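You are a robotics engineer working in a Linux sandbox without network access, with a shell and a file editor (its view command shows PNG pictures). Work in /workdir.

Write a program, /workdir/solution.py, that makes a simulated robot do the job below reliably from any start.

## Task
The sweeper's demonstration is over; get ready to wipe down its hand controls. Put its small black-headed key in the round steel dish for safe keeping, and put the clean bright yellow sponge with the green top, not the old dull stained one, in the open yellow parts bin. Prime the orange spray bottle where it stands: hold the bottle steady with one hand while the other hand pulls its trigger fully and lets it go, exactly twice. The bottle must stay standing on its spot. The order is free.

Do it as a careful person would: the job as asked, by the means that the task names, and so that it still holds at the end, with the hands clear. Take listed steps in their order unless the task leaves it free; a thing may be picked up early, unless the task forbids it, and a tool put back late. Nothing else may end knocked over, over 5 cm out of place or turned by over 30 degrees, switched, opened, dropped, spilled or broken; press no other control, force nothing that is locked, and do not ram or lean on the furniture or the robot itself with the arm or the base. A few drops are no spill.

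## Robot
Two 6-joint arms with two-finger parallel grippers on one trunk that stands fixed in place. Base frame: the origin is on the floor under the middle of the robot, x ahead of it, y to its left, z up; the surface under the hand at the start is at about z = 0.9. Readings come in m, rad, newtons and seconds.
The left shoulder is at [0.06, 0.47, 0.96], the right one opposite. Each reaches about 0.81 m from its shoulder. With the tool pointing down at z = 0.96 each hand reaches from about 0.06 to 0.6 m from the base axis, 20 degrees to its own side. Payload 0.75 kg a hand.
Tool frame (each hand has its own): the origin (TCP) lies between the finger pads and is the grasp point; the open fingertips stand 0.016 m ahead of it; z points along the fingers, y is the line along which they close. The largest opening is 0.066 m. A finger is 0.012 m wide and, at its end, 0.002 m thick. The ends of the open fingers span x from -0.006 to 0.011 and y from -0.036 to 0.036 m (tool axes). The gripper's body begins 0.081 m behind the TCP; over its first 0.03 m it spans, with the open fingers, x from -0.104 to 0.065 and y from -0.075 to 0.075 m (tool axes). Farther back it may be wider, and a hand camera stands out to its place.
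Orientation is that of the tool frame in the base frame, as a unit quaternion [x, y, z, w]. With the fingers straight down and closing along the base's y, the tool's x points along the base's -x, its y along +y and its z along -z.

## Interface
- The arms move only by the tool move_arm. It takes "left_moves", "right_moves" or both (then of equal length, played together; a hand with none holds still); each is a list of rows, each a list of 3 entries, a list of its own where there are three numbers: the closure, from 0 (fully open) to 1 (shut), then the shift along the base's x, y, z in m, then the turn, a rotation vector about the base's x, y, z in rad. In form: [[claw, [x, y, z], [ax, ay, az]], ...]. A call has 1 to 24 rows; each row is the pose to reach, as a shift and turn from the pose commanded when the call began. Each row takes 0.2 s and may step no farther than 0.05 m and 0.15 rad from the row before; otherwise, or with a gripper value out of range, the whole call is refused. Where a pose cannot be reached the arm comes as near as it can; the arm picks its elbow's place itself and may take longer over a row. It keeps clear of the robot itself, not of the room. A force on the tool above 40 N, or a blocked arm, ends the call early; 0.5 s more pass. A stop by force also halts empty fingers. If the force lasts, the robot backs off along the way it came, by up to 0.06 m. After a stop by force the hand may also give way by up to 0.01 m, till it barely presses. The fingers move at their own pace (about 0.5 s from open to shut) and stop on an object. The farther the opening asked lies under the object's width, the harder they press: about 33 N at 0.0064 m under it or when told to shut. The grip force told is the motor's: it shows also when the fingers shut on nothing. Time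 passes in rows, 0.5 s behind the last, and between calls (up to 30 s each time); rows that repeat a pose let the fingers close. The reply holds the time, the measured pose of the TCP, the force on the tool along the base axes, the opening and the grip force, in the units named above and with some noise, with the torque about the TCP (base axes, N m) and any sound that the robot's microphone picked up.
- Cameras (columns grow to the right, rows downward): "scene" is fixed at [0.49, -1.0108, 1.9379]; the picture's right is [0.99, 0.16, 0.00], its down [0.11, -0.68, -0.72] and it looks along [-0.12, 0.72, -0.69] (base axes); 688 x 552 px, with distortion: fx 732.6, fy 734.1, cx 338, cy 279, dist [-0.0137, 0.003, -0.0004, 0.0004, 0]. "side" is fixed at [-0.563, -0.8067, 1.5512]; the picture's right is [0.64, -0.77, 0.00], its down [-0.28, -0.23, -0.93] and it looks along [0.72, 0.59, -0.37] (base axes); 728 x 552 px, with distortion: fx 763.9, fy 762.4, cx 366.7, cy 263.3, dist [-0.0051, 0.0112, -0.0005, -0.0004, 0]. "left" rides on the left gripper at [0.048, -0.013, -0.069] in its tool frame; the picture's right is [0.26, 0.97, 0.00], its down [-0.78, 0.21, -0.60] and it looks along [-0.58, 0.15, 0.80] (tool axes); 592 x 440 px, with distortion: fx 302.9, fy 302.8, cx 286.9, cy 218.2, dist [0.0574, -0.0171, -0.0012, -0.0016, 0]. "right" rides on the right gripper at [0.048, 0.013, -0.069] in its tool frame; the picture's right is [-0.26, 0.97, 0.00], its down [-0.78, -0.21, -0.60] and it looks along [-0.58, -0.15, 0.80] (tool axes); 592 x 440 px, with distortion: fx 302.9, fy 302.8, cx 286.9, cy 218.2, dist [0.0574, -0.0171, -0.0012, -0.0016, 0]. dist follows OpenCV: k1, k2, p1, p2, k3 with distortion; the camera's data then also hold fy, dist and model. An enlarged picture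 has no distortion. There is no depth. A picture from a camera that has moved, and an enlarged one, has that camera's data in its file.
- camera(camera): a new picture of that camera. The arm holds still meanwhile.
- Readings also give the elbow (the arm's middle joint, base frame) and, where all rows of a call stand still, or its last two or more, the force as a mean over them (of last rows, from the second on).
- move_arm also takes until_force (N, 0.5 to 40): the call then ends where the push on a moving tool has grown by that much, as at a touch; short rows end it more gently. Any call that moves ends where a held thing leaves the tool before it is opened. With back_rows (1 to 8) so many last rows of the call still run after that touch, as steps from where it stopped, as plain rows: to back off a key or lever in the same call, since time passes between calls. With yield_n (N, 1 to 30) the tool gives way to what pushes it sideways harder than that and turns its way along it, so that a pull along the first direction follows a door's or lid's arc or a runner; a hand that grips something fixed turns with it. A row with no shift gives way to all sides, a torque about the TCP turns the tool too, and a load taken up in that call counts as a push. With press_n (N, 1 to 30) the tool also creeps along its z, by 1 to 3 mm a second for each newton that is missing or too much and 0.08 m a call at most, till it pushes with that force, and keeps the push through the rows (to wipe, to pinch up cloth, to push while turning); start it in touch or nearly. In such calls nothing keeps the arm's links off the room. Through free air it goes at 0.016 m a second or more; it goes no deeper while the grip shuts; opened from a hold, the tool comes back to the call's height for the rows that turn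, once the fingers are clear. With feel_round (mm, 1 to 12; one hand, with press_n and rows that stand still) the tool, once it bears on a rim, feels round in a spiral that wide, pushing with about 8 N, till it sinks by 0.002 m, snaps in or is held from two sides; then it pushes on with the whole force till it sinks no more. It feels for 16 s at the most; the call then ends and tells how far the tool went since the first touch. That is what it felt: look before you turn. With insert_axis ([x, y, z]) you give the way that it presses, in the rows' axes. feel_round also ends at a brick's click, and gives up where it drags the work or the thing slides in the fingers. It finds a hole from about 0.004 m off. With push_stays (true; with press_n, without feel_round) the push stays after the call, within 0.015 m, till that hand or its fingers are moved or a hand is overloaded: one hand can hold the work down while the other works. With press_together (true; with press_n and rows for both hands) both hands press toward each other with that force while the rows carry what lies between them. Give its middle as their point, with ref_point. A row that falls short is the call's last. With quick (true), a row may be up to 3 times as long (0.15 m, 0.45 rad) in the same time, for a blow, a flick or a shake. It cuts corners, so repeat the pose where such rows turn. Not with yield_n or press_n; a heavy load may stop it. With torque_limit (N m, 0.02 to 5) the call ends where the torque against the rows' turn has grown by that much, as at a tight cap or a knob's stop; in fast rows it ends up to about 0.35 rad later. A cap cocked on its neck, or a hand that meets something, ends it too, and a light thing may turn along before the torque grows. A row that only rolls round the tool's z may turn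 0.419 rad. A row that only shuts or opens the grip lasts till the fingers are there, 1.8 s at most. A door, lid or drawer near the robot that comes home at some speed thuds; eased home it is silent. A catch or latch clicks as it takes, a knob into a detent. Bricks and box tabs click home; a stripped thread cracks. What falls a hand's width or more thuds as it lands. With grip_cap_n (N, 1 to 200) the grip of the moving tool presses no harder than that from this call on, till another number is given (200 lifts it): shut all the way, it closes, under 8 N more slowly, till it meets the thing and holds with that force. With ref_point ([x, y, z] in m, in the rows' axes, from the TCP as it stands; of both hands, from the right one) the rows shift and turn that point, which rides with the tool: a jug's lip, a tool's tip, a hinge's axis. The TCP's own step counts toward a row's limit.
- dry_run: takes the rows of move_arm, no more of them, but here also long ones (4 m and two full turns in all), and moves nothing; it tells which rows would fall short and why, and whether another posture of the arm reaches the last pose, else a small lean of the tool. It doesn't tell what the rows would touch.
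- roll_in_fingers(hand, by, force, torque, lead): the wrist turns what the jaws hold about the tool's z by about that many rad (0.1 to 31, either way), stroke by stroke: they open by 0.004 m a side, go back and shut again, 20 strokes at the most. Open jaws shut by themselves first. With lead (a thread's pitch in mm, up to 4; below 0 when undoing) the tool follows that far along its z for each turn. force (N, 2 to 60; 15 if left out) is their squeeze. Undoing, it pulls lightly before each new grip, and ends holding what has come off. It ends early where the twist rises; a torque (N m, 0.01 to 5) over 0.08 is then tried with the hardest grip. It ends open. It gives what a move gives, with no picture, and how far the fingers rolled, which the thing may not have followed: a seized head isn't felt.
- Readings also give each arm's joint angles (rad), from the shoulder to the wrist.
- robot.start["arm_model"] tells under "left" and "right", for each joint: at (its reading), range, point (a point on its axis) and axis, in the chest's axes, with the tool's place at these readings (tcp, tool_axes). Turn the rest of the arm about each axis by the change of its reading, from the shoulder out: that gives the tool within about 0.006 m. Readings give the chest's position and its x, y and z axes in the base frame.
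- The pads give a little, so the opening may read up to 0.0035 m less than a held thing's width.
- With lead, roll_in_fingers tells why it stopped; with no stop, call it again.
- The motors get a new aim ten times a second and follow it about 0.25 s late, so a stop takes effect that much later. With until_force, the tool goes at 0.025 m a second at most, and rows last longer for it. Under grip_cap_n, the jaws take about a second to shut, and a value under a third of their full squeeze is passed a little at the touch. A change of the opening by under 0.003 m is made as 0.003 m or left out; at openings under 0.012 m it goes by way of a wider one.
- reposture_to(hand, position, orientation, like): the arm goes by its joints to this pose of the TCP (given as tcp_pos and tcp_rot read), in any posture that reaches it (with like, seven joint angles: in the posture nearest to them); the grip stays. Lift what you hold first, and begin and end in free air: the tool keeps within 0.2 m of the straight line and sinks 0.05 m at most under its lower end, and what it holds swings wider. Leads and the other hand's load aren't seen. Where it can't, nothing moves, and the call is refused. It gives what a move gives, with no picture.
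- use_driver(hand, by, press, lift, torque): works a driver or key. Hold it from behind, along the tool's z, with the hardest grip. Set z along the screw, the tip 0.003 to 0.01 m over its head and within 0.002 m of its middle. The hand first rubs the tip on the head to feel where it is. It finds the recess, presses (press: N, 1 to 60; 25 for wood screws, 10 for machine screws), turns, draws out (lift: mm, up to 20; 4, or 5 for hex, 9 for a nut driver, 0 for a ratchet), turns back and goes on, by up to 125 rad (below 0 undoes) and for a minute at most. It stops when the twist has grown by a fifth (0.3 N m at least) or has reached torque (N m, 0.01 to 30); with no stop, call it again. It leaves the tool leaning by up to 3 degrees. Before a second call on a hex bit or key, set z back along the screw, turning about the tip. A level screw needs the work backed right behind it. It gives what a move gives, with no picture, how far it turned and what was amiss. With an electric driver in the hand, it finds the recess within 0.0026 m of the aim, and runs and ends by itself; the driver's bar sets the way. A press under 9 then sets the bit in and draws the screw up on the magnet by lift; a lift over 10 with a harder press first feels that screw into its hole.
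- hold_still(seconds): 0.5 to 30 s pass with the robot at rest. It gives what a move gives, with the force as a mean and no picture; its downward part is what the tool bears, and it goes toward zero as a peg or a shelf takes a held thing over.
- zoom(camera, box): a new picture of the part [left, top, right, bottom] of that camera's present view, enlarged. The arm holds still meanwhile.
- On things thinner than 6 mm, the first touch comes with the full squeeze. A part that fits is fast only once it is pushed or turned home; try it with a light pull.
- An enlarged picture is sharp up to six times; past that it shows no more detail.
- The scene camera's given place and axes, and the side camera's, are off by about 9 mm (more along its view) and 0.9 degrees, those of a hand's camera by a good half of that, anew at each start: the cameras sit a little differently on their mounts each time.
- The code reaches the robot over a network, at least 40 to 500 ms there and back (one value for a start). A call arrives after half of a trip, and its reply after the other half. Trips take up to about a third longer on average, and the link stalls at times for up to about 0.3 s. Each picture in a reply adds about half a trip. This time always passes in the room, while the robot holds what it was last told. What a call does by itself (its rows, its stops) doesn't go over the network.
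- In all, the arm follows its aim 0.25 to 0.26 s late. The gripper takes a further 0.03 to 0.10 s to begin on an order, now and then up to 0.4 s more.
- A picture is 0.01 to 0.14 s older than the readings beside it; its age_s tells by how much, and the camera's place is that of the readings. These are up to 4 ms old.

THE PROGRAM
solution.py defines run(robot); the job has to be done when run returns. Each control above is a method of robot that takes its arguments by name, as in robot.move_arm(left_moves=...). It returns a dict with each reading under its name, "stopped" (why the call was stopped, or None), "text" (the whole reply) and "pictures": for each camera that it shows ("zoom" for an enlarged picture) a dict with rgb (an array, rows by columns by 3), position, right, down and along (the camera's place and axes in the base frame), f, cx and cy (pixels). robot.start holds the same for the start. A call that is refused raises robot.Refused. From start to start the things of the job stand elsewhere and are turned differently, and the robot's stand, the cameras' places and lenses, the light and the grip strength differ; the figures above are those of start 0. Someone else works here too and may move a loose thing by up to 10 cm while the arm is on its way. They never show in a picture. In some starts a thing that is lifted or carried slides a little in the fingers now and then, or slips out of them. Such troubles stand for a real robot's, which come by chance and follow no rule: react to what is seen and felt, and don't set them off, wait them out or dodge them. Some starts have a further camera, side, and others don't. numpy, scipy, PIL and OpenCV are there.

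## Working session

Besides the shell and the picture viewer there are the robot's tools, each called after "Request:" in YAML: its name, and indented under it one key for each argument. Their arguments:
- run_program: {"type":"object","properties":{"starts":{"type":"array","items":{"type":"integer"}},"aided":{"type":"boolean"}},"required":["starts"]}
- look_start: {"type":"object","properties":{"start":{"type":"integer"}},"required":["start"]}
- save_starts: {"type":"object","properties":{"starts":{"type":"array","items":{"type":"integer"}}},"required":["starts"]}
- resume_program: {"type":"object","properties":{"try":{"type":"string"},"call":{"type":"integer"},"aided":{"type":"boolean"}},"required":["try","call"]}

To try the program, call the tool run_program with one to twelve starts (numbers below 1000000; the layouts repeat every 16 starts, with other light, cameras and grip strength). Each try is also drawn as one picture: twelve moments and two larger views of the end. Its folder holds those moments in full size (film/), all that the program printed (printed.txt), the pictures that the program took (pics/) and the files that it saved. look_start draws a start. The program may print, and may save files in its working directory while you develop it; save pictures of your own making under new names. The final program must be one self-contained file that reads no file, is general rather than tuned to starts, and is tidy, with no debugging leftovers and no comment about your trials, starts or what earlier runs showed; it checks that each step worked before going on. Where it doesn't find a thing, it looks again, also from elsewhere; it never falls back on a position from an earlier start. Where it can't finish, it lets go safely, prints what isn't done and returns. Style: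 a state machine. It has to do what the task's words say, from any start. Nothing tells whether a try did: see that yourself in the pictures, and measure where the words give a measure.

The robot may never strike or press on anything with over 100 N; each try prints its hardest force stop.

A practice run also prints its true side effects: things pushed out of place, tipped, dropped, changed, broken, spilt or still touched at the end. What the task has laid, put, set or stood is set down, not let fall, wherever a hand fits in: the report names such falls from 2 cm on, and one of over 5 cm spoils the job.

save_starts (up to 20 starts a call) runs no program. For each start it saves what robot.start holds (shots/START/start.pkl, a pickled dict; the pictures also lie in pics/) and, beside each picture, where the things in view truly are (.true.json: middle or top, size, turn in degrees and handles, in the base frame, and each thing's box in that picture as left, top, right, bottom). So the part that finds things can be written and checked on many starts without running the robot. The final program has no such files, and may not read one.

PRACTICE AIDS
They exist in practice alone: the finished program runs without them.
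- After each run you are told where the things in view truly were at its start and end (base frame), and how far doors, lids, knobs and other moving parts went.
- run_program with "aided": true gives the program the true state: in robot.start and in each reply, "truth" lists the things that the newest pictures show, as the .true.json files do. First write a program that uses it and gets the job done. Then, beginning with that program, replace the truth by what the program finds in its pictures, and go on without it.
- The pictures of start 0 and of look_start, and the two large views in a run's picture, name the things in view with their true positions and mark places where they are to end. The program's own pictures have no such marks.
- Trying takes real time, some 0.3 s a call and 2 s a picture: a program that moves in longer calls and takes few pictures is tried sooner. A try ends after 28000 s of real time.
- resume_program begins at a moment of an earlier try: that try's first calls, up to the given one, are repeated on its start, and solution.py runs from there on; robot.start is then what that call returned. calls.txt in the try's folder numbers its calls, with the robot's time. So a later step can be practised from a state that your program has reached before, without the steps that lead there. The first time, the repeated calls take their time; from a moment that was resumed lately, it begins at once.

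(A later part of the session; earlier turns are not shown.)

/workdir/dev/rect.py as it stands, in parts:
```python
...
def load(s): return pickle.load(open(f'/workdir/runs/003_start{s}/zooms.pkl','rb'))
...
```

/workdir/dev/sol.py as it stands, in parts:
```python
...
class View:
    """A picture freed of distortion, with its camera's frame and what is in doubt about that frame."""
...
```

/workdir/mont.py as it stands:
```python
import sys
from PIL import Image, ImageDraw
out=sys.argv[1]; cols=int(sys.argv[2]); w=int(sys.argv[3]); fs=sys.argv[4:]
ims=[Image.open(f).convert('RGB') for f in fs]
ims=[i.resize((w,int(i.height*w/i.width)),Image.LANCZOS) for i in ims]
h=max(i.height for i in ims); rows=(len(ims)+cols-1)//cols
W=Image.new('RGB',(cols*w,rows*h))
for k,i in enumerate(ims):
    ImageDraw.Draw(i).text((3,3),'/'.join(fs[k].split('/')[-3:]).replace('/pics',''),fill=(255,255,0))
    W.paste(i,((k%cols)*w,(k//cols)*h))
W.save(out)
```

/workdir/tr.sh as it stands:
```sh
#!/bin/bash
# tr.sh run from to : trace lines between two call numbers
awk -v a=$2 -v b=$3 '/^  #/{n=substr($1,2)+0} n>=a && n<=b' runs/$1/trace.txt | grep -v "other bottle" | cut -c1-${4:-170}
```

```bash
cd /workdir; ls runs | tail -20; ls runs/019_start11
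```

```text
014_start5
014_start6
014_start7
014_start9
015_start1
015_start4
015_start5
015_start7
016_start1
016_start9
017_start5
017_start7
018_start1
018_start11
018_start15
018_start4
019_start1
019_start11
019_start3
019_start4
calls.txt
film
film.png
fit_000_scene.jpg
fit_000_side.jpg
fit_004_left.jpg
fit_008_right.jpg
fit_011_right.jpg
fit_014_right.jpg
fit_017_right.jpg
fit_022_right.jpg
fit_030_held.jpg
fit_031_held.jpg
fit_036_right.jpg
fit_038_scene.jpg
fit_041_right.jpg
fit_044_right.jpg
fit_048_right.jpg
fit_056_held.jpg
fit_058_scene.jpg
fit_061_held.jpg
fit_062_right.jpg
fit_063_scene.jpg
fit_075_right.jpg
log.pkl
pics
printed.txt
solution.py
trace.txt
```

```bash
cd /workdir && ./tr.sh 019_start11 14 60 200; echo; echo =========; ./tr.sh 019_start3 14 60 200 | head -90; cat dev/sp.py
```

```text
  #14 camera right ([0.546, -0.036, 0.916], None, None)
     sponge 1.00 1.00 706 [4.8 -0.0 7.2|-0.0 -0.2 0.0] at 0.552 -0.040 79 chi [1]
     bin 0.89 0.39 670 [0.9 -0.9 0.0|-0.1 -0.1 -179.6] at 0.553 -0.240 78 chi [0]
== PICK SpongeErrand at call 14, 14 s
     plan right cost 1.86 own 0.20 clear [24. 17. 13. 15.  9.] q [ 0.89  0.74  0.83 -0.51  1.11 -0.31] 0.3s
  #15 r 18 rows tcp [ 0.51  -0.052  1.07 ] w 66.0 g 0 F 17 q [ 0.85  0.57  0.84 -0.33  1.18  0.57]  
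  #16 r 14 rows tcp [ 0.53  -0.036  0.979] w 66.0 g 0 F 6 q [ 0.89  0.76  0.81 -0.54  1.14 -0.38]  
  #17 camera right ([0.546, -0.036, 0.916], None, None)
     sponge 0.97 0.69 690 [-0.5 1.9 2.2|-0.1 -0.1 -0.1] at 0.550 -0.035 79 chi [0]
     (dish? 0.04 0.60 33 in sight 0.61)
  #18 r 3 rows tcp [ 0.527 -0.038  0.934] w 65.8 g 0 F 10 q [ 0.89  0.83  0.81 -0.54  1.16 -0.37]  
  #19 r 2 rows tcp [ 0.527 -0.038  0.934] w 66.0 g 0 F 6 q [ 0.9   0.83  0.82 -0.54  1.16 -0.37]  
  #20 r 2 rows tcp [ 0.525 -0.038  0.938] w 66.0 g 0 F 8 q [ 0.9   0.82  0.82 -0.54  1.16 -0.37]  
  #21 r 1 rows tcp [ 0.525 -0.038  0.947] w 66.0 g 0 F 10 q [ 0.9   0.81  0.82 -0.54  1.16 -0.37]  
     settle miss (tool) [ 0.5 -0.6  1.4]
  #22 camera right ([0.546, -0.036, 0.916], None, None)
     sponge 0.78 1.00 740 [7.7 3.7 -3.0|0.3 0.5 0.2] at 0.558 -0.033 79 chi [11]
     (dish? None in sight 0.20)
  #23 r 6 rows tcp [ 0.537 -0.033  0.938] w 66.0 g 0 F 28 q [ 0.88  0.85  0.76 -0.52  1.14 -0.38]  
  #24 r 3 rows tcp [ 0.536 -0.035  0.933] w 65.3 g 0 F 17 q [ 0.88  0.86  0.77 -0.54  1.15 -0.38]  
  #25 r 2 rows tcp [ 0.535 -0.036  0.93 ] w 51.7 g 0 F 14 q [ 0.89  0.86  0.78 -0.55  1.15 -0.36]  
  #26 r 5 rows tcp [ 0.54  -0.034  0.925] w 33.4 g 4 F 19 q [ 0.88  0.88  0.74 -0.52  1.15 -0.38]  stopped in row 5 (right hand): the held thing left the tool; the commanded pose is now the
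  #27 r 2 rows tcp [ 0.539 -0.033  0.926] w 25.3 g 6 F 14 q [ 0.88  0.88  0.74 -0.52  1.16 -0.39]  stopped in row 2 (right hand): the held thing left the tool; the commanded pose is now the
  #28 r 2 rows tcp [ 0.539 -0.033  0.926] w 25.3 g 6 F 12 q [ 0.88  0.88  0.74 -0.52  1.16 -0.39]  
  #29 r 5 rows tcp [ 0.54  -0.033  0.972] w 25.1 g 5 F 27 q [ 0.88  0.82  0.72 -0.52  1.17 -0.39]  
  #30 camera right ([0.553, -0.033, 0.961], None, None)
     held fit 0.37 0.72 275 [ 6. -9.  1. -3.  9. -7.]
     held False centre in tool [ 4.4 -9.1 19.2]
!! setback
== RECOVER SpongeErrand at call 30, 37 s
  #31 camera right ([0.553, -0.033, 0.961], None, None)
     held fit 0.37 0.73 270 [ 6. -8.  1. -3.  9. -7.]
     held False centre in tool [ 4.4 -9.1 19.2]
  #32 r 2 rows tcp [ 0.54  -0.032  0.973] w 66.0 g 0 F 28 q [ 0.88  0.82  0.72 -0.52  1.16 -0.39]  
  #33 r 3 rows tcp [ 0.539 -0.034  1.023] w 66.0 g 0 F 15 q [ 0.88  0.75  0.71 -0.51  1.17 -0.39]  
== CHOOSE SpongeErrand at call 33, 40 s
== FIND SpongeErrand at call 33, 40 s
  #34 r 2 rows tcp [ 0.539 -0.034  1.023] w 66.0 g 0 F 15 q [ 0.88  0.75  0.71 -0.51  1.17 -0.39]  
     plan right cost 0.38 own 0.30 clear [50.] q [ 0.55  0.08  1.03 -0.3   1.59 -1.53] 0.0s
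  #35 r 16 rows tcp [ 0.455 -0.3    1.216] w 66.0 g 0 F 7 q [ 0.55  0.1   0.99 -0.31  1.66 -1.6 ]  
  #36 camera right ([0.548, -0.036, 0.916], None, None)
     bin 0.72 0.80 725 [-1.3 -0.3 -4.2|-0.0 0.6 -0.4] at 0.553 -0.240 -103 chi [0]
     bottle 0.87 0.88 352 [1.4 -7.8 -1.2|-0.1 -0.3 1.0] at 0.518 0.148 125 chi [1]
     dish 0.93 0.60 78 [2.2 -2.4 -0.7|-0.1 -0.1 -0.5] at 0.566 0.463 -0 chi [0]
  #37 camera right ([0.548, -0.036, 0.916], None, None)
  #38 camera scene ([0.548, -0.036, 0.916], None, None)
     dish 0.98 1.00 226 [-0.8 0.4 0.3|0.0 0.1 -0.5] at 0.563 0.466 -0 chi [0]
     bottle 0.94 1.00 300 [0.9 1.1 -0.3|0.1 -0.1 -0.0] at 0.518 0.157 125 chi [0]
     bin 0.86 1.00 488 [-0.0 -0.7 0.3|-0.0 0.0 -0.4] at 0.554 -0.237 -103 chi [0]
     sponge NEW 0.91 0.85 138 [0.0 -0.0 0.0|0.0 0.0 0.0] at 0.553 -0.036 77 chi [0]
     plan right cost 0.70 own 0.58 clear [50.] q [ 0.78  0.36  1.27 -0.06  0.81  2.18] 0.0s
  #39 r 18 rows tcp [ 0.494 -0.172  1.118] w 66.0 g 0 F 6 q [ 0.67  0.25  1.14 -0.18  1.23  0.35]  
  #40 r 16 rows tcp [ 0.48  -0.066  1.03 ] w 66.0 g 0 F 6 q [ 0.79  0.38  1.28 -0.09  0.86  2.12]  
  #41 camera right ([0.548, -0.036, 0.916], None, None)
     sponge 0.98 1.00 685 [-4.4 -2.9 4.5|0.1 -0.1 -0.3] at 0.549 -0.039 76 chi [0]
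     bin 0.92 0.33 675 [-0.8 -2.6 -0.2|0.0 0.0 -179.7] at 0.554 -0.239 78 chi [0]
== PICK SpongeErrand at call 41, 54 s
     plan right cost 2.21 own 0.20 clear [27. 19. 15. 16. 11.] q [ 0.9   0.81  0.69 -0.52  1.2  -0.28] 0.4s
  #42 r 18 rows tcp [ 0.507 -0.049  1.066] w 66.0 g 0 F 24 q [ 0.86  0.53  0.93 -0.36  1.09  0.68]  
  #43 r 15 rows tcp [ 0.53  -0.037  0.98 ] w 66.0 g 0 F 5 q [ 0.9   0.82  0.7  -0.56  1.24 -0.35]  
  #44 camera right ([0.548, -0.036, 0.916], None, None)
     sponge 0.99 0.72 710 [-0.1 2.1 0.6|0.0 -0.3 -0.1] at 0.553 -0.034 76 chi [0]
     (dish? 0.07 0.39 43 in sight 0.47)
  #45 r 3 rows tcp [ 0.529 -0.035  0.94 ] w 66.0 g 0 F 28 q [ 0.9   0.88  0.69 -0.55  1.25 -0.34]  
  #46 r 1 rows tcp [ 0.528 -0.035  0.939] w 66.0 g 0 F 11 q [ 0.91  0.89  0.69 -0.56  1.25 -0.34]  
  #47 r 1 rows tcp [ 0.53  -0.034  0.947] w 66.0 g 0 F 8 q [ 0.9   0.88  0.68 -0.55  1.26 -0.34]  
     settle miss (tool) [ 1.2  0.2 -0.8]
  #48 camera right ([0.548, -0.036, 0.916], None, None)
     sponge 0.88 1.00 860 [7.3 2.4 -2.6|0.7 0.5 0.0] at 0.561 -0.033 76 chi [11]
  #49 r 5 rows tcp [ 0.539 -0.035  0.939] w 66.0 g 0 F 28 q [ 0.89  0.91  0.64 -0.54  1.25 -0.34]  
  #50 r 3 rows tcp [ 0.538 -0.034  0.934] w 65.8 g 0 F 7 q [ 0.89  0.92  0.65 -0.54  1.24 -0.35]  
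  #51 r 2 rows tcp [ 0.538 -0.034  0.93 ] w 51.3 g 0 F 10 q [ 0.9   0.92  0.67 -0.56  1.23 -0.34]  
  #52 r 5 rows tcp [ 0.542 -0.032  0.926] w 26.4 g 7 F 25 q [ 0.89  0.95  0.61 -0.54  1.25 -0.36]  stopped in row 5 (right hand): the held thing left the tool; the commanded pose is now the
  #53 r 2 rows tcp [ 0.541 -0.031  0.927] w 27.1 g 5 F 20 q [ 0.89  0.95  0.61 -0.54  1.25 -0.36]  stopped in row 2 (right hand): the held thing left the tool; the commanded pose is now the
  #54 r 2 rows tcp [ 0.541 -0.031  0.927] w 27.1 g 5 F 11 q [ 0.89  0.95  0.61 -0.54  1.25 -0.36]  
  #55 r 5 rows tcp [ 0.542 -0.03   0.97 ] w 26.8 g 5 F 8 q [ 0.89  0.9   0.59 -0.54  1.26 -0.37]  
  #56 camera right ([0.554, -0.033, 0.957], None, None)
     held fit 0.41 0.79 345 [  6. -13.   2.  -8.   2.  -9.]
     held True centre in tool [  3.6 -15.6  33.1]
== CARRY SpongeErrand at call 56, 75 s
  #57 r 4 rows tcp [ 0.539 -0.033  1.05 ] w 26.8 g 5 F 13 q [ 0.89  0.79  0.55 -0.53  1.27 -0.37]  
  #58 camera scene ([0.553, -0.035, 1.038], None, None)
     dish 0.98 1.00 226 [-0.6 0.4 0.3|0.0 0.0 -0.4] at 0.564 0.466 -0 chi [0]
     bottle 0.94 1.00 300 [0.6 0.7 -0.2|0.0 -0.1 -0.2] at 0.518 0.156 125 chi [0]
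     bin 0.79 0.75 340 [0.7 -2.7 -0.4|0.0 0.1 -0.9] at 0.556 -0.240 -103 chi [1]
     plan right cost 2.06 own 1.30 clear [16. 19. 19.] q [ 0.43  0.68  0.86  0.07  1.51 -2.19] 1.4s
  #59 r 18 rows tcp [ 0.515 -0.248  1.158] w 26.8 g 5 F 27 q [ 0.43  0.35  0.81  0.06  1.61 -2.24]  
  #60 r 3 rows tcp [ 0.525 -0.245  1.11 ] w 26.8 g 4 F 6 q [ 0.43  0.4   0.87  0.04  1.57 -2.26]  

=========
  #14 camera right ([0.588, -0.168, 0.916], None, None)
     (sponge? None in sight 1.00)
     bin 0.82 0.65 645 [9.3 5.4 -5.6|0.4 0.4 -0.3] at 0.514 -0.392 110 chi [2]
  #15 camera scene ([0.588, -0.168, 0.916], None, None)
     bin 0.90 0.72 605 [-1.6 1.3 -0.6|-0.0 -0.0 0.4] at 0.507 -0.396 111 chi [0]
     bottle 0.92 1.00 345 [-0.3 0.4 -1.6|0.1 0.0 0.6] at 0.550 0.028 26 chi [0]
     (sponge? None in sight 1.00)
     sponge 1.00 1.00 302 [385.5 390.6 -0.5|-0.0 -0.1 132.8] at 0.587 -0.167 146 chi [1800, 0]
     dish 0.87 0.76 126 [1.8 -1.5 -0.3|0.0 0.0 4.1] at 0.511 0.303 -0 chi [0]
     plan right cost 0.35 own 0.26 clear [50.] q [ 0.63  0.37  1.15 -0.32  1.2  -1.41] 0.0s
  #16 r 18 rows tcp [ 0.489 -0.338  1.114] w 66.0 g 0 F 16 q [ 0.4   0.06  1.37 -0.24  1.34 -1.19]  
  #17 r 7 rows tcp [ 0.532 -0.198  1.05 ] w 66.0 g 0 F 15 q [ 0.61  0.38  1.16 -0.27  1.22 -1.33]  
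  #18 camera right ([0.588, -0.168, 0.916], None, None)
     sponge 0.99 1.00 706 [0.9 -1.7 2.1|-0.2 0.1 -0.5] at 0.588 -0.169 145 chi [0]
     bottle 0.79 0.30 310 [-0.8 -0.2 1.2|0.1 -0.1 0.3] at 0.550 0.028 26 chi [0]
== PICK SpongeErrand at call 18, 21 s
     plan right cost 2.07 own 1.96 clear [47. 32. 27. 24. 20.] q [ 0.72  0.63  1.   -0.5   1.19 -0.07] 0.8s
  #19 r 12 rows tcp [ 0.557 -0.154  0.974] w 66.0 g 0 F 11 q [ 0.7   0.64  0.99 -0.44  1.23  0.01]  
  #20 camera right ([0.588, -0.168, 0.916], None, None)
     sponge 0.95 1.00 905 [2.3 0.2 -0.7|0.5 0.2 0.2] at 0.590 -0.167 145 chi [0]
  #21 r 3 rows tcp [ 0.558 -0.156  0.933] w 66.0 g 0 F 7 q [ 0.7   0.71  0.99 -0.44  1.22  0.02]  
  #22 r 1 rows tcp [ 0.559 -0.156  0.933] w 66.0 g 0 F 12 q [ 0.71  0.71  0.99 -0.48  1.23  0.04]  
  #23 r 1 rows tcp [ 0.558 -0.155  0.931] w 66.0 g 0 F 25 q [ 0.7   0.71  1.   -0.45  1.21  0.02]  
  #24 r 1 rows tcp [ 0.559 -0.154  0.939] w 66.0 g 0 F 10 q [ 0.7   0.7   0.99 -0.44  1.22  0.01]  
     settle miss (tool) [ 1.2 -0.9 -0.5]
  #25 camera right ([0.588, -0.168, 0.916], None, None)
     sponge 0.56 0.88 485 [4.2 0.2 0.1|0.0 0.1 0.5] at 0.593 -0.168 146 chi [3]
  #26 r 5 rows tcp [ 0.566 -0.16   0.929] w 66.0 g 0 F 8 q [ 0.68  0.71  1.   -0.44  1.18  0.01]  
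  #27 r 2 rows tcp [ 0.565 -0.159  0.925] w 52.1 g 1 F 21 q [ 0.69  0.72  1.   -0.45  1.18  0.02]  
  #28 r 5 rows tcp [ 0.57  -0.158  0.923] w 33.2 g 6 F 14 q [ 0.68  0.73  0.99 -0.45  1.18  0.01]  
  #29 r 2 rows tcp [ 0.571 -0.158  0.922] w 26.0 g 9 F 6 q [ 0.68  0.73  0.99 -0.44  1.18  0.01]  stopped in row 2 (right hand): the held thing left the tool; the commanded pose is now the
  #30 r 2 rows tcp [ 0.571 -0.158  0.924] w 25.7 g 9 F 11 q [ 0.68  0.73  0.98 -0.44  1.18  0.01]  
  #31 r 5 rows tcp [ 0.572 -0.158  0.967] w 24.9 g 5 F 9 q [ 0.68  0.66  0.98 -0.44  1.18  0.01]  
  #32 camera right ([0.598, -0.169, 0.956], None, None)
     held fit 0.29 0.63 255 [-7. -4.  2. -4. -2. -3.]
     held False centre in tool [  4.5 -18.   24.7]
!! setback
== RECOVER SpongeErrand at call 32, 37 s
  #33 camera right ([0.598, -0.169, 0.956], None, None)
     held fit 0.31 0.61 260 [-8. -3.  2. -4. -1. -2.]
     held False centre in tool [  4.5 -18.   24.7]
  #34 r 2 rows tcp [ 0.572 -0.158  0.969] w 66.0 g 0 F 8 q [ 0.68  0.66  0.98 -0.44  1.18  0.01]  
  #35 r 3 rows tcp [ 0.571 -0.16   1.019] w 66.0 g 0 F 8 q [ 0.68  0.58  0.97 -0.44  1.18  0.01]  
== CHOOSE SpongeErrand at call 35, 40 s
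== FIND SpongeErrand at call 35, 40 s
  #36 r 2 rows tcp [ 0.571 -0.159  1.022] w 66.0 g 0 F 8 q [ 0.68  0.58  0.97 -0.44  1.19  0.01]  
     plan right cost 0.33 own 0.25 clear [50.] q [ 0.16  0.03  1.01 -0.18  1.79 -1.64] 0.0s
  #37 r 15 rows tcp [ 0.437 -0.439  1.229] w 66.0 g 0 F 6 q [ 0.13  0.03  0.97 -0.09  1.86 -1.55]  
  #38 camera right ([0.594, -0.172, 0.916], None, None)
     bin 0.84 0.65 680 [-7.4 -5.2 1.1|0.1 0.1 -0.6] at 0.503 -0.403 110 chi [1]
     bottle 0.89 0.81 342 [-2.1 -2.3 -0.6|-0.0 -0.0 0.2] at 0.550 0.026 26 chi [0]
     dish 0.85 0.82 109 [-2.0 -1.6 -1.0|-0.0 0.0 5.5] at 0.510 0.301 -0 chi [0]
  #39 camera right ([0.594, -0.172, 0.916], None, None)
  #40 camera scene ([0.594, -0.172, 0.916], None, None)
     bin 0.91 0.73 614 [-0.6 0.7 0.1|0.0 -0.0 0.5] at 0.510 -0.397 111 chi [0]
     bottle 0.94 1.00 350 [-0.1 0.3 -1.0|0.1 0.0 -0.1] at 0.552 0.028 26 chi [0]
     dish 0.87 0.76 126 [1.6 -0.5 -0.2|0.0 0.0 5.7] at 0.513 0.302 -0 chi [0]
     sponge NEW 1.00 1.00 304 [0.0 -0.0 -0.0|0.0 0.0 0.0] at 0.596 -0.172 136 chi [1]
     plan right cost 0.34 own 0.25 clear [49.] q [ 0.61  0.39  1.12 -0.32  1.21 -1.42] 0.0s
  #41 r 12 rows tcp [ 0.538 -0.21   1.054] w 66.0 g 0 F 7 q [ 0.59  0.39  1.11 -0.26  1.26 -1.35]  
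  #42 camera right ([0.594, -0.172, 0.916], None, None)
     (bin? None in sight 0.11)
     sponge 0.99 1.00 674 [0.1 4.1 -0.3|-0.1 0.1 -0.3] at 0.595 -0.168 136 chi [0]
     bottle 0.82 0.30 320 [-0.3 1.5 0.5|0.1 -0.0 0.6] at 0.552 0.030 26 chi [0]
== PICK SpongeErrand at call 42, 48 s
     plan right cost 2.02 own 1.19 clear [25. 16. 20. 16. 13.] q [ 0.6   0.46  1.32 -0.42  0.78 -1.47] 0.8s
  #43 r 10 rows tcp [ 0.577 -0.19   0.972] w 66.0 g 0 F 6 q [ 0.58  0.47  1.32 -0.36  0.82 -1.38]  
  #44 camera right ([0.594, -0.172, 0.916], None, None)
     sponge 0.96 0.97 935 [-0.4 0.8 -0.4|-0.0 0.0 0.0] at 0.595 -0.170 136 chi [0]
     (bottle? None in sight 0.12)
  #45 r 3 rows tcp [ 0.576 -0.188  0.931] w 66.0 g 0 F 6 q [ 0.59  0.54  1.33 -0.36  0.8  -1.39]  
  #46 r 1 rows tcp [ 0.576 -0.188  0.934] w 66.0 g 0 F 8 q [ 0.59  0.54  1.32 -0.35  0.82 -1.39]  
     settle miss (tool) [ 2.1 -1.8 -4.7]
  #47 camera right ([0.594, -0.172, 0.916], None, None)
     sponge 0.98 0.86 1085 [-0.0 0.1 -0.2|-0.0 -0.1 -0.2] at 0.595 -0.170 136 chi [0]
  #48 r 3 rows tcp [ 0.577 -0.188  0.927] w 66.0 g 0 F 16 q [ 0.59  0.55  1.33 -0.37  0.8  -1.38]  
  #49 r 2 rows tcp [ 0.579 -0.186  0.923] w 50.2 g 2 F 17 q [ 0.59  0.55  1.34 -0.4   0.76 -1.34]  
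  #50 r 4 rows tcp [ 0.584 -0.182  0.92 ] w 32.6 g 5 F 7 q [ 0.59  0.58  1.31 -0.38  0.77 -1.35]  stopped in row 4 (right hand): the held thing left the tool; the commanded pose is now the
  #51 r 2 rows tcp [ 0.584 -0.182  0.92 ] w 28.4 g 7 F 7 q [ 0.59  0.58  1.3  -0.38  0.77 -1.35]  stopped in row 2 (right hand): the held thing left the tool; the commanded pose is now the
  #52 r 2 rows tcp [ 0.584 -0.182  0.921] w 27.7 g 7 F 8 q [ 0.59  0.58  1.3  -0.38  0.77 -1.35]  stopped in row 2 (right hand): the held thing left the tool; the commanded pose is now the
  #53 r 2 rows tcp [ 0.585 -0.182  0.921] w 27.7 g 7 F 6 q [ 0.59  0.58  1.3  -0.38  0.77 -1.35]  
  #54 r 5 rows tcp [ 0.586 -0.181  0.964] w 26.8 g 4 F 9 q [ 0.59  0.51  1.3  -0.38  0.78 -1.35]  
  #55 camera right ([0.604, -0.166, 0.956], None, None)
     held fit 0.67 0.70 575 [-4. -6. -5. -5.  9.  7.]
     held True centre in tool [ 1.  -8.5 23.3]
== CARRY SpongeErrand at call 55, 64 s
  #56 r 5 rows tcp [ 0.582 -0.185  1.049] w 26.8 g 5 F 11 q [ 0.59  0.36  1.3  -0.38  0.78 -1.35]  
  #57 camera scene ([0.6, -0.169, 1.044], None, None)
     bin 0.93 0.73 628 [-0.3 0.7 0.6|0.0 -0.1 0.3] at 0.510 -0.397 111 chi [0]
     bottle 0.95 1.00 355 [-0.2 0.1 -0.8|0.1 0.0 0.2] at 0.552 0.029 26 chi [0]
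import sys,pickle
from sol import *
np.set_printoptions(precision=1,suppress=True,linewidth=160)
for run in sys.argv[1:]:
    log=pickle.load(open(f'/workdir/runs/{run}/log.pkl','rb')); print(run)
    first=int([l for l in open(f'/workdir/runs/{run}/trace.txt') if 'PICK Sponge' in l][0].split('call ')[1].split(',')[0])
    for i,(n,k,r) in enumerate(log):
        if n=='move_arm': m=r
        t=[t for t in r.get('truth',[]) if t['name']=='sponge']
        if n=='camera' and t and i>first and k['camera']=='right' and (m['right_tcp_pos'][2]<0.975 or m['right_gripper_width']<0.06):
            R=Rotation.from_quat(m['right_tcp_rot']).as_matrix(); c=t[0]['centre']
            print(' ',i+1,'tcp',m['right_tcp_pos'][:2],'%.3f w %.1f g %.1f'%(m['right_tcp_pos'][2],m['right_gripper_width']*1000,m['right_grip_force']),c,'top+%.0f'%(1000*(t[0]['top_z']-c[2])),'in tool',R.T@(np.array(c)-m['right_tcp_pos'])*1000)
```

```bash
cd /workdir && python3 mont.py /tmp/m.png 3 1500 runs/019_start11/fit_030_held.jpg runs/019_start11/fit_056_held.jpg runs/019_start11/fit_061_held.jpg runs/019_start3/fit_032_held.jpg runs/019_start3/fit_055_held.jpg $(ls runs/019_start4/*held.jpg | head -1) $(ls runs/019_start1/*held.jpg | head -2) $(ls runs/019_start3/*held.jpg | tail -1); grep -h "held" runs/019_*/trace.txt | grep -v "left the"
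```

```text
     held fit 0.62 0.60 465 [-2. -6. -5. -6.  7.  5.]
     held True centre in tool [10.8 -9.4 25.7]
     held fit 0.55 0.59 410 [ 0. -2. -2. -2. -1.  0.]
     held True centre in tool [10.1 -9.7 28.7]
     held fit 0.37 0.72 275 [ 6. -9.  1. -3.  9. -7.]
     held False centre in tool [ 4.4 -9.1 19.2]
     held fit 0.37 0.73 270 [ 6. -8.  1. -3.  9. -7.]
     held False centre in tool [ 4.4 -9.1 19.2]
     held fit 0.41 0.79 345 [  6. -13.   2.  -8.   2.  -9.]
     held True centre in tool [  3.6 -15.6  33.1]
     held fit 0.51 0.79 445 [-2.  8. -1.  2. -1.  5.]
     held True centre in tool [  4.2 -10.   26.4]
     held fit 0.29 0.63 255 [-7. -4.  2. -4. -2. -3.]
     held False centre in tool [  4.5 -18.   24.7]
     held fit 0.31 0.61 260 [-8. -3.  2. -4. -1. -2.]
     held False centre in tool [  4.5 -18.   24.7]
     held fit 0.67 0.70 575 [-4. -6. -5. -5.  9.  7.]
     held True centre in tool [ 1.  -8.5 23.3]
     held fit 0.67 0.67 575 [-0.  0. -1. -0. -1. -1.]
     held True centre in tool [ 1.2 -8.  23.3]
     held fit 0.80 0.53 500 [ 1.  1. -1. -3.  8.  1.]
     held True centre in tool [ 0.3 -3.5 17.9]
     held fit 0.80 0.56 530 [-1. -4. -0. -0. -0. -1.]
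     held True centre in tool [ 1.1 -6.3 20.7]
```

View /tmp/m.png

```text
read_image /tmp/m.png failed: ret.returncode=1, ret.stderr=b'convert: the picture is 4500x3342 pixels; each side may be at most 4096\n'
```

```bash
cd /workdir && python3 mont.py /tmp/m.png 3 500 runs/019_start11/fit_030_held.jpg runs/019_start11/fit_056_held.jpg runs/019_start11/fit_061_held.jpg runs/019_start3/fit_032_held.jpg runs/019_start3/fit_055_held.jpg $(ls runs/019_start4/*held.jpg | head -1) $(ls runs/019_start1/*held.jpg | head -2) $(ls runs/019_start3/*held.jpg | tail -1)
```

```text
(no output)
```

View /tmp/m.png

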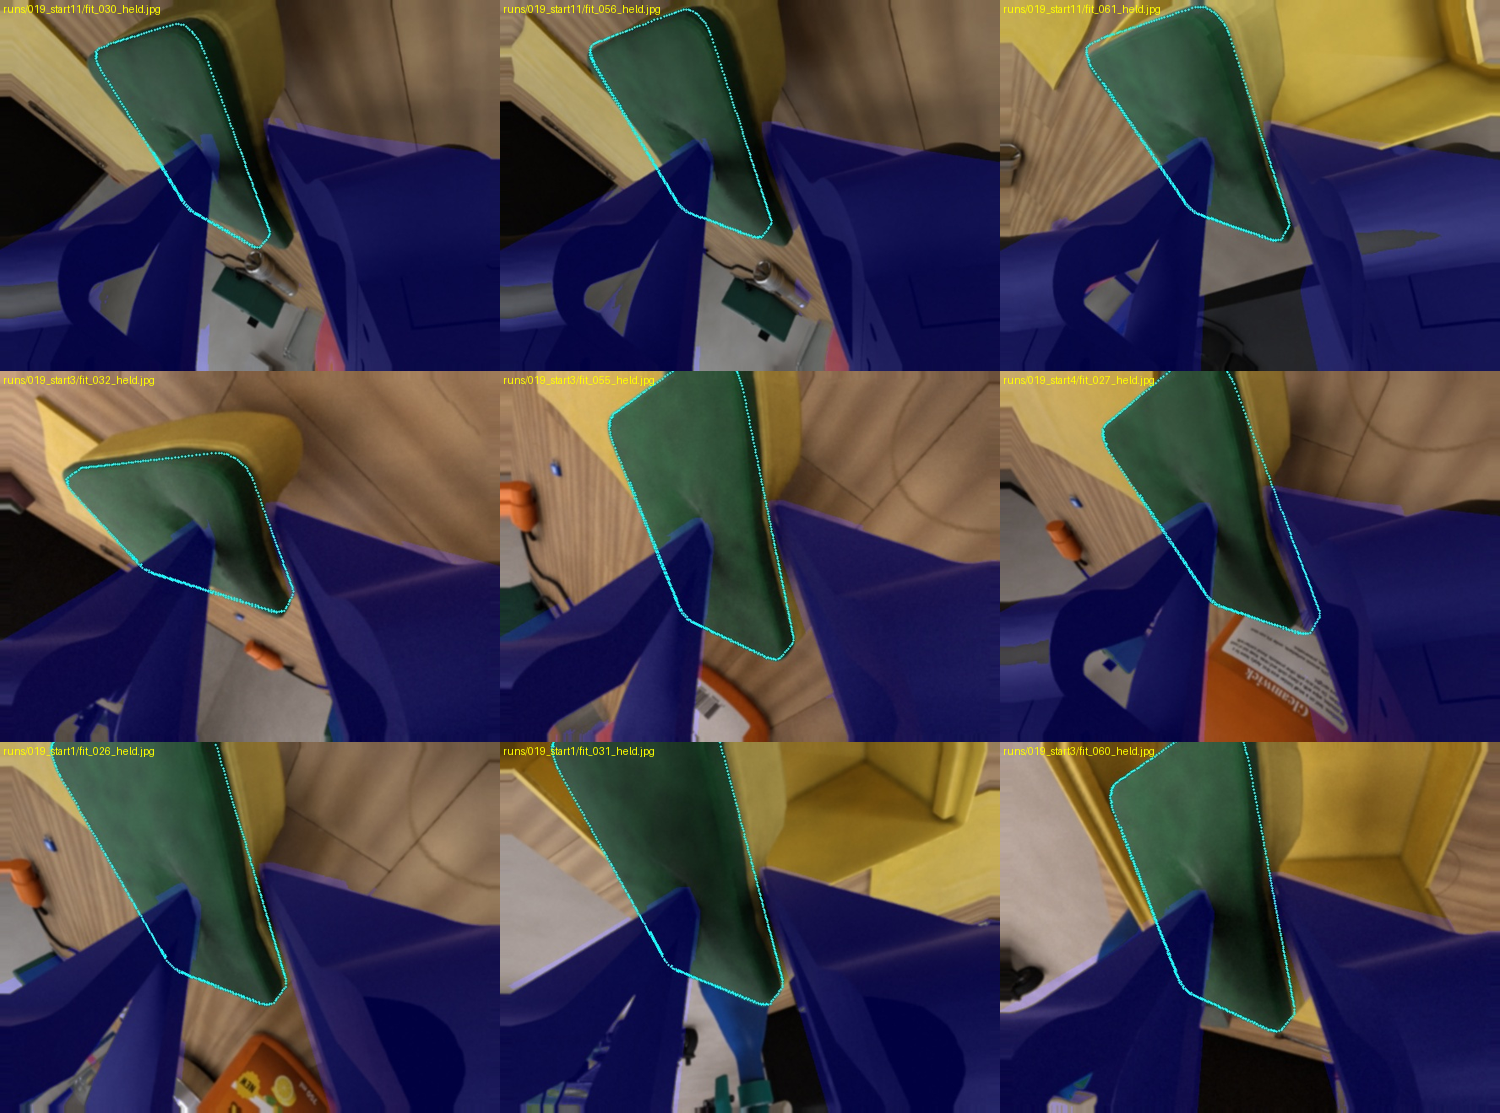

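```bash
cd /workdir && ls runs/019_start11/pics | head -40 | tr '\n' ' '; python3 - <<'E'
import glob,pickle,numpy as np
from PIL import Image
for f,y in (('runs/019_start11/fit_030_held.jpg',130),('runs/019_start3/fit_032_held.jpg',200)):
    a=np.array(Image.open(f)); print(f,[tuple(a[y,x]) for x in range(240,340,7)])
for d in sorted(glob.glob('runs/01[6789]_*')):
    try: log=pickle.load(open(d+'/log.pkl','rb'))
    except Exception as e: continue
    print(d,[(round(r['right_gripper_width']*1000),round(r['right_grip_force'],1)) for n,k,r in log if n=='move_arm' and r['right_gripper_width']<0.031])
E
```

```text
000_left.json 000_left.png 000_right.json 000_right.png 000_scene.json 000_scene.png 000_side.json 000_side.png 002_left.json 002_left.png 004_left.json 004_left.png 006_right.json 006_right.png 009_right.json 009_right.png 012_right.json 012_right.png 013_right.json 013_right.png 016_right.json 016_right.png 020_right.json 020_right.png 025_right.json 025_right.png 035_right.json 035_right.png 036_right.json 036_right.png 042_right.json 042_right.png 044_right.json 044_right.png 045_scene.json 045_scene.png 049_right.json 049_right.png 053_right.json 053_right.png runs/019_start11/fit_030_held.jpg [(np.uint8(47), np.uint8(74), np.uint8(57)), (np.uint8(46), np.uint8(73), np.uint8(56)), (np.uint8(45), np.uint8(74), np.uint8(56)), (np.uint8(31), np.uint8(57), np.uint8(32)), (np.uint8(0), np.uint8(39), np.uint8(23)), (np.uint8(6), np.uint8(17), np.uint8(9)), (np.uint8(5), np.uint8(18), np.uint8(8)), (np.uint8(35), np.uint8(30), np.uint8(10)), (np.uint8(68), np.uint8(58), np.uint8(22)), (np.uint8(67), np.uint8(53), np.uint8(18)), (np.uint8(68), np.uint8(52), np.uint8(18)), (np.uint8(62), np.uint8(49), np.uint8(14)), (np.uint8(89), np.uint8(72), np.uint8(54)), (np.uint8(104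), np.uint8(85), np.uint8(68)), (np.uint8(103), np.uint8(84), np.uint8(67))]
runs/019_start3/fit_032_held.jpg [(np.uint8(1), np.uint8(1), np.uint8(63)), (np.uint8(6), np.uint8(10), np.uint8(73)), (np.uint8(29), np.uint8(35), np.uint8(67)), (np.uint8(28), np.uint8(41), np.uint8(31)), (np.uint8(26), np.uint8(39), np.uint8(29)), (np.uint8(30), np.uint8(43), np.uint8(33)), (np.uint8(30), np.uint8(46), np.uint8(33)), (np.uint8(22), np.uint8(40), np.uint8(26)), (np.uint8(8), np.uint8(20), np.uint8(10)), (np.uint8(11), np.uint8(16), np.uint8(10)), (np.uint8(13), np.uint8(13), np.uint8(5)), (np.uint8(40), np.uint8(29), np.uint8(11)), (np.uint8(90), np.uint8(217), np.uint8(236)), (np.uint8(32), np.uint8(18), np.uint8(69)), (np.uint8(26), np.uint8(18), np.uint8(75))]
runs/016_start1 [(30, 0.0)]
runs/016_start9 [(30, 0.2)]
runs/017_start5 [(30, 0.1), (24, 5.8), (24, 5.3), (24, 5.0)]
runs/017_start7 [(30, 0.1), (25, 5.6), (25, 4.7), (25, 4.6)]
runs/018_start1 [(30, 0.0), (27, 7.6), (26, 4.7), (26, 4.7), (26, 4.2), (26, 4.6), (26, 4.8)]
runs/018_start11 [(30, 0.0), (25, 5.5), (25, 5.3), (25, 5.3), (25, 4.8), (25, 5.1), (25, 5.3), (25, 5.8), (25, 5.5)]
runs/018_start15 [(30, 0.0), (28, 6.6), (28, 6.5), (27, 4.5), (27, 4.1), (27, 4.7), (27, 3.9)]
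runs/018_start4 [(30, 0.2), (27, 6.4), (27, 3.9), (27, 4.1), (27, 2.6), (26, 0.4)]
runs/019_start1 [(30, 0.0), (27, 7.3), (27, 7.1), (26, 4.3), (26, 4.8), (26, 4.0), (26, 4.3), (26, 4.9), (26, 4.9)]
runs/019_start11 [(30, 0.0), (25, 5.5), (25, 6.0), (25, 5.2), (26, 7.2), (27, 5.3), (27, 5.2), (27, 5.0), (27, 5.1), (27, 4.8), (27, 4.2), (27, 4.3), (27, 4.6)]
runs/019_start3 [(30, 0.1), (26, 8.9), (26, 9.0), (25, 5.3), (28, 6.7), (28, 7.1), (28, 6.8), (27, 4.4), (27, 4.6), (27, 4.7), (27, 4.6), (27, 4.4), (27, 4.3)]
runs/019_start4 [(30, 0.2), (25, 6.8), (25, 7.6), (24, 6.1), (24, 6.0), (24, 5.6), (24, 6.0), (24, 5.0), (24, 5.3)]
```

```bash
cd /workdir && ls dev && grep -n "sponge" runs/019_start3/trace.txt | head -4 && python3 mont.py /tmp/m.png 2 700 runs/019_start3/fit_000_*.jpg runs/019_start3/fit_004_left.jpg runs/019_start3/fit_008_right.jpg; grep -ho "chi \[[0-9, ]*\].*" runs/019_*/trace.txt | sort | uniq -c | sort -k1 -n -r | awk '{printf "%s:%s%s%s ", $1,$3,$4,$5}'
```

```text
__pycache__
armfit.py
core.py
errands_straddle.py
errs.py
exp_scoop.py
fakebot.py
fitbottle.py
fitfinger.py
harness.py
kin.py
lag.py
lag2.py
rect.py
replay.py
shapes.py
sol.py
sp.py
sysid.py
sysid2.py
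tlean.py
tplan.py
tscoop.py
tvis.py
5:     sponge NEW 1.00 1.00 303 [0.0 -0.0 -0.0|0.0 0.0 0.0] at 0.576 -0.165 146 chi [0]
8:     (sponge? 0.00 0.79 4 in sight 0.95)
9:     sponge 0.79 1.00 87 [-370.6 -420.7 -7.6|0.3 -0.1 -132.2] at 0.205 -0.588 13 chi [1444, 1]
23:     (sponge? None in sight 0.25)
107:[0] 25:[1] 6:[2] 4:[3] 2:[4] 2:[11] 1:[5] 1:[1800,0] 1:[1444,1] 
```

View /tmp/m.png

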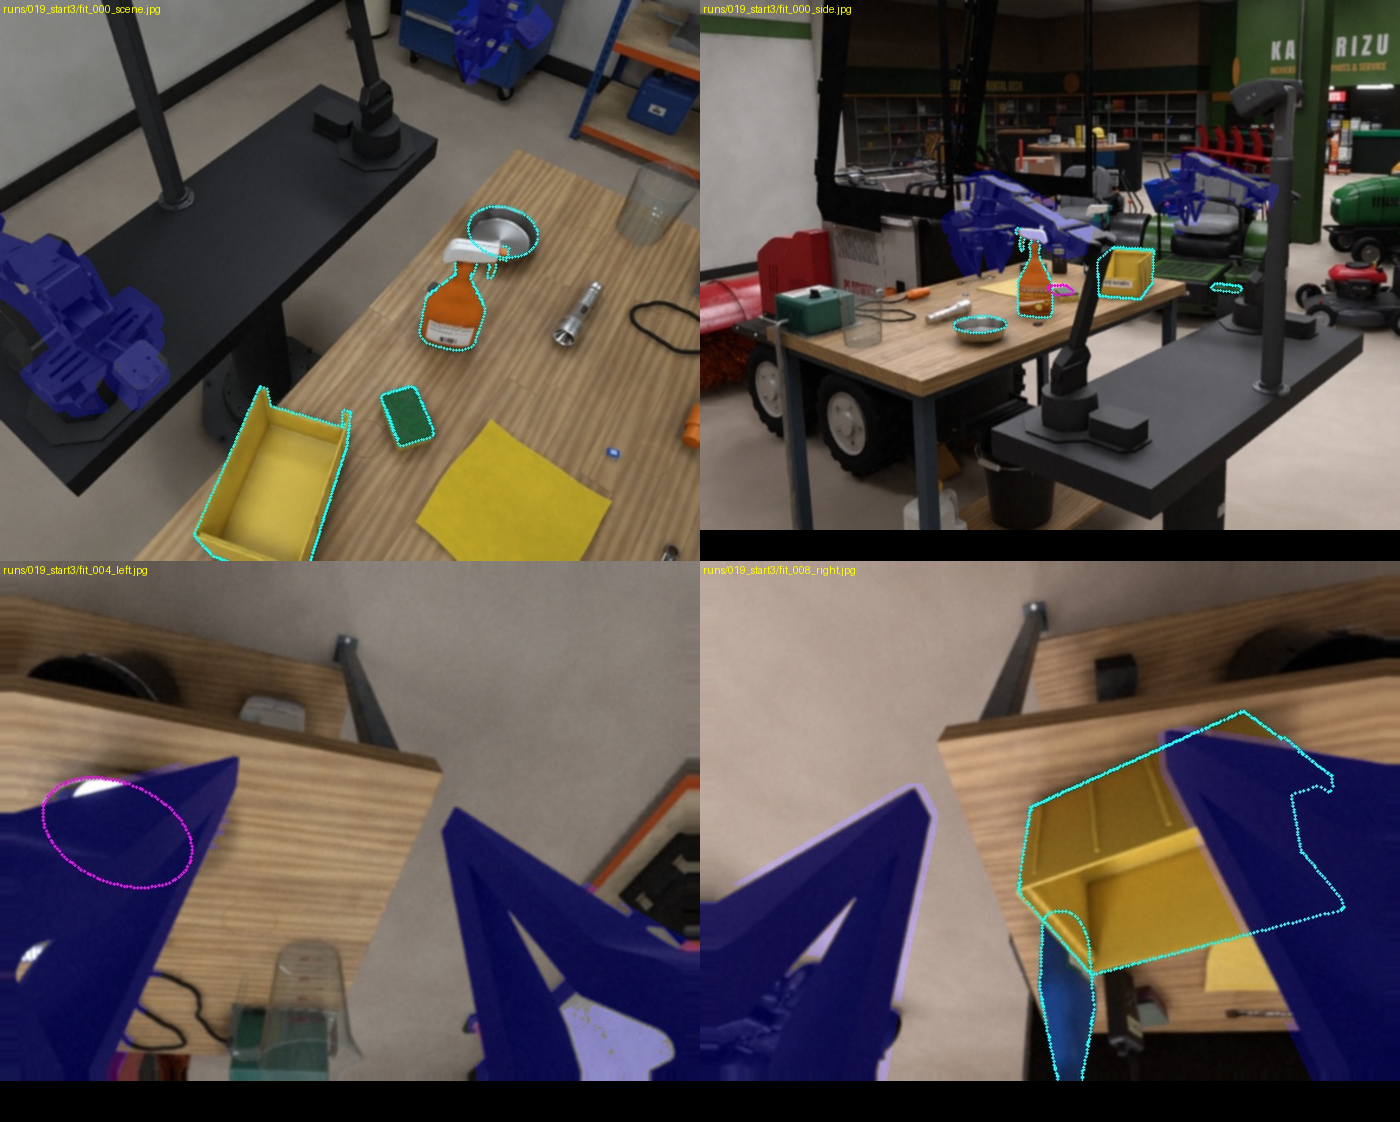

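```bash
cd /workdir && cat dev/tvis.py | head -60; python3 - <<'E'
import sys; sys.path.insert(0,'dev')
import pickle,json,glob
from sol import *
ims=[]
for s in range(16):
    d=pickle.load(open(f'shots/{s}/start.pkl','rb'))
    for cam in ('scene',):
        f=glob.glob(f'shots/{s}/pics/*{cam}.true.json')[0]
        v=View(d['pictures'][cam])
        row=[]
        for t in json.load(open(f))['things']:
            if 'sponge' in t['name']:
                b=t['box'] if 'box' in t else None
                l,tp,r,bt=map(int,b); c=d['pictures'][cam]['rgb'][max(tp,0):bt,max(l,0):r].astype(float)+1
                mid=c[c.shape[0]//4:c.shape[0]//2+1,c.shape[1]//3:2*c.shape[1]//3+1].reshape(-1,3)
                m=np.median(mid,0); row.append((t['name'],m.astype(int).tolist(),'g/r %.2f g/b %.2f'%(m[1]/m[0],m[1]/m[2])))
        print(s,row)
E
```

```text
import sys,pickle,json,glob,time
from sol import *
def truth(s):
    th={}
    for f in glob.glob(f'/workdir/shots/{s}/pics/*.true.json'):
        for t in json.load(open(f))['things']: th[t['name']]=t
    return conv(th)
def conv(th):
    o={}
    if 'degreaser spray' in th:
        b=th['degreaser spray']; y=(b['yaw']+180)*DEG; o['bottle']=np.array([b['centre'][0]-.003*np.cos(y),b['centre'][1]-.003*np.sin(y),y])
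    if 'sweeper key' in th:
        b=th['sweeper key']; y=(b['yaw']+90)*DEG; o['key']=np.array([b['centre'][0]-.013*np.cos(y),b['centre'][1]-.013*np.sin(y),y])
    if 'steel parts dish' in th: o['dish']=np.array([*th['steel parts dish']['centre'][:2],0])
    if 'parts bin' in th: b=th['parts bin']; o['bin']=np.array([*b['centre'][:2],(b['yaw']-90)*DEG])
    if 'sponge' in th:
        b=th['sponge']; c=np.array(b['corners'])[:,:2]; u=max([c[1]-c[0],c[2]-c[1]],key=np.linalg.norm); o['sponge']=np.array([*b['centre'][:2],np.arctan2(u[1],u[0])])
    if 'glass cleaner spray trigger' in th: b=th['glass cleaner spray trigger']; o['blue']=np.array([b['centre'][0]+.037,b['centre'][1]+.013,20*DEG])
    return o
SHP=dict(bottle=BOTTLE,key=KEY,dish=DISH,sponge=SPONGE,bin=BIN,blue=OTHER_BOTTLE)
if __name__=='__main__':
    for s in map(int,sys.argv[1:]):
        d=pickle.load(open(f'/workdir/shots/{s}/start.pkl','rb')); tr=truth(s)
        for cam in('scene','side'):
            if cam not in d['pictures']: continue
            v=View(d['pictures'][cam]); out=[]; t0=time.time()
            for n,sh in SHP.items():
                g=search(v,sh)
                if g is None or n not in tr: out.append('%-22s'%'-'); continue
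                e=np.linalg.norm(g.spot[:2]-tr[n][:2])*1000; ey=wrap(g.spot[2]-tr[n][2],sh.period)/DEG if sh.period else 0
                flag='!' if accepted(g) and (e>45 or abs(ey)>15) else ' ' if accepted(g) else '?'
                out.append('%s%4.0f %4.0f %.2f %.2f  '%(flag,e,ey,g.score,g.seen))
            print('%3d %-5s'%(s,cam),''.join(out),'%.1fs'%(time.time()-t0))
0 [('sponge', [51, 93, 62], 'g/r 1.83 g/b 1.51')]
1 [('sponge', [44, 92, 61], 'g/r 2.09 g/b 1.51')]
2 [('sponge', [52, 98, 61], 'g/r 1.88 g/b 1.61')]
3 [('sponge', [38, 86, 54], 'g/r 2.26 g/b 1.59')]
4 [('sponge', [52, 87, 59], 'g/r 1.67 g/b 1.47')]
5 [('sponge', [54, 100, 72], 'g/r 1.85 g/b 1.39')]
6 [('sponge', [39, 87, 53], 'g/r 2.23 g/b 1.64')]
7 [('sponge', [48, 94, 63], 'g/r 1.96 g/b 1.49')]
8 [('sponge', [42, 90, 56], 'g/r 2.14 g/b 1.61')]
9 [('sponge', [47, 90, 57], 'g/r 1.91 g/b 1.58')]
10 [('sponge', [44, 86, 52], 'g/r 1.95 g/b 1.65')]
11 [('sponge', [51, 90, 58], 'g/r 1.76 g/b 1.55')]
12 [('sponge', [49, 95, 60], 'g/r 1.94 g/b 1.58')]
13 [('sponge', [49, 93, 62], 'g/r 1.90 g/b 1.50')]
14 [('sponge', [51, 96, 65], 'g/r 1.88 g/b 1.48')]
15 [('sponge', [51, 93, 63], 'g/r 1.82 g/b 1.48')]
```

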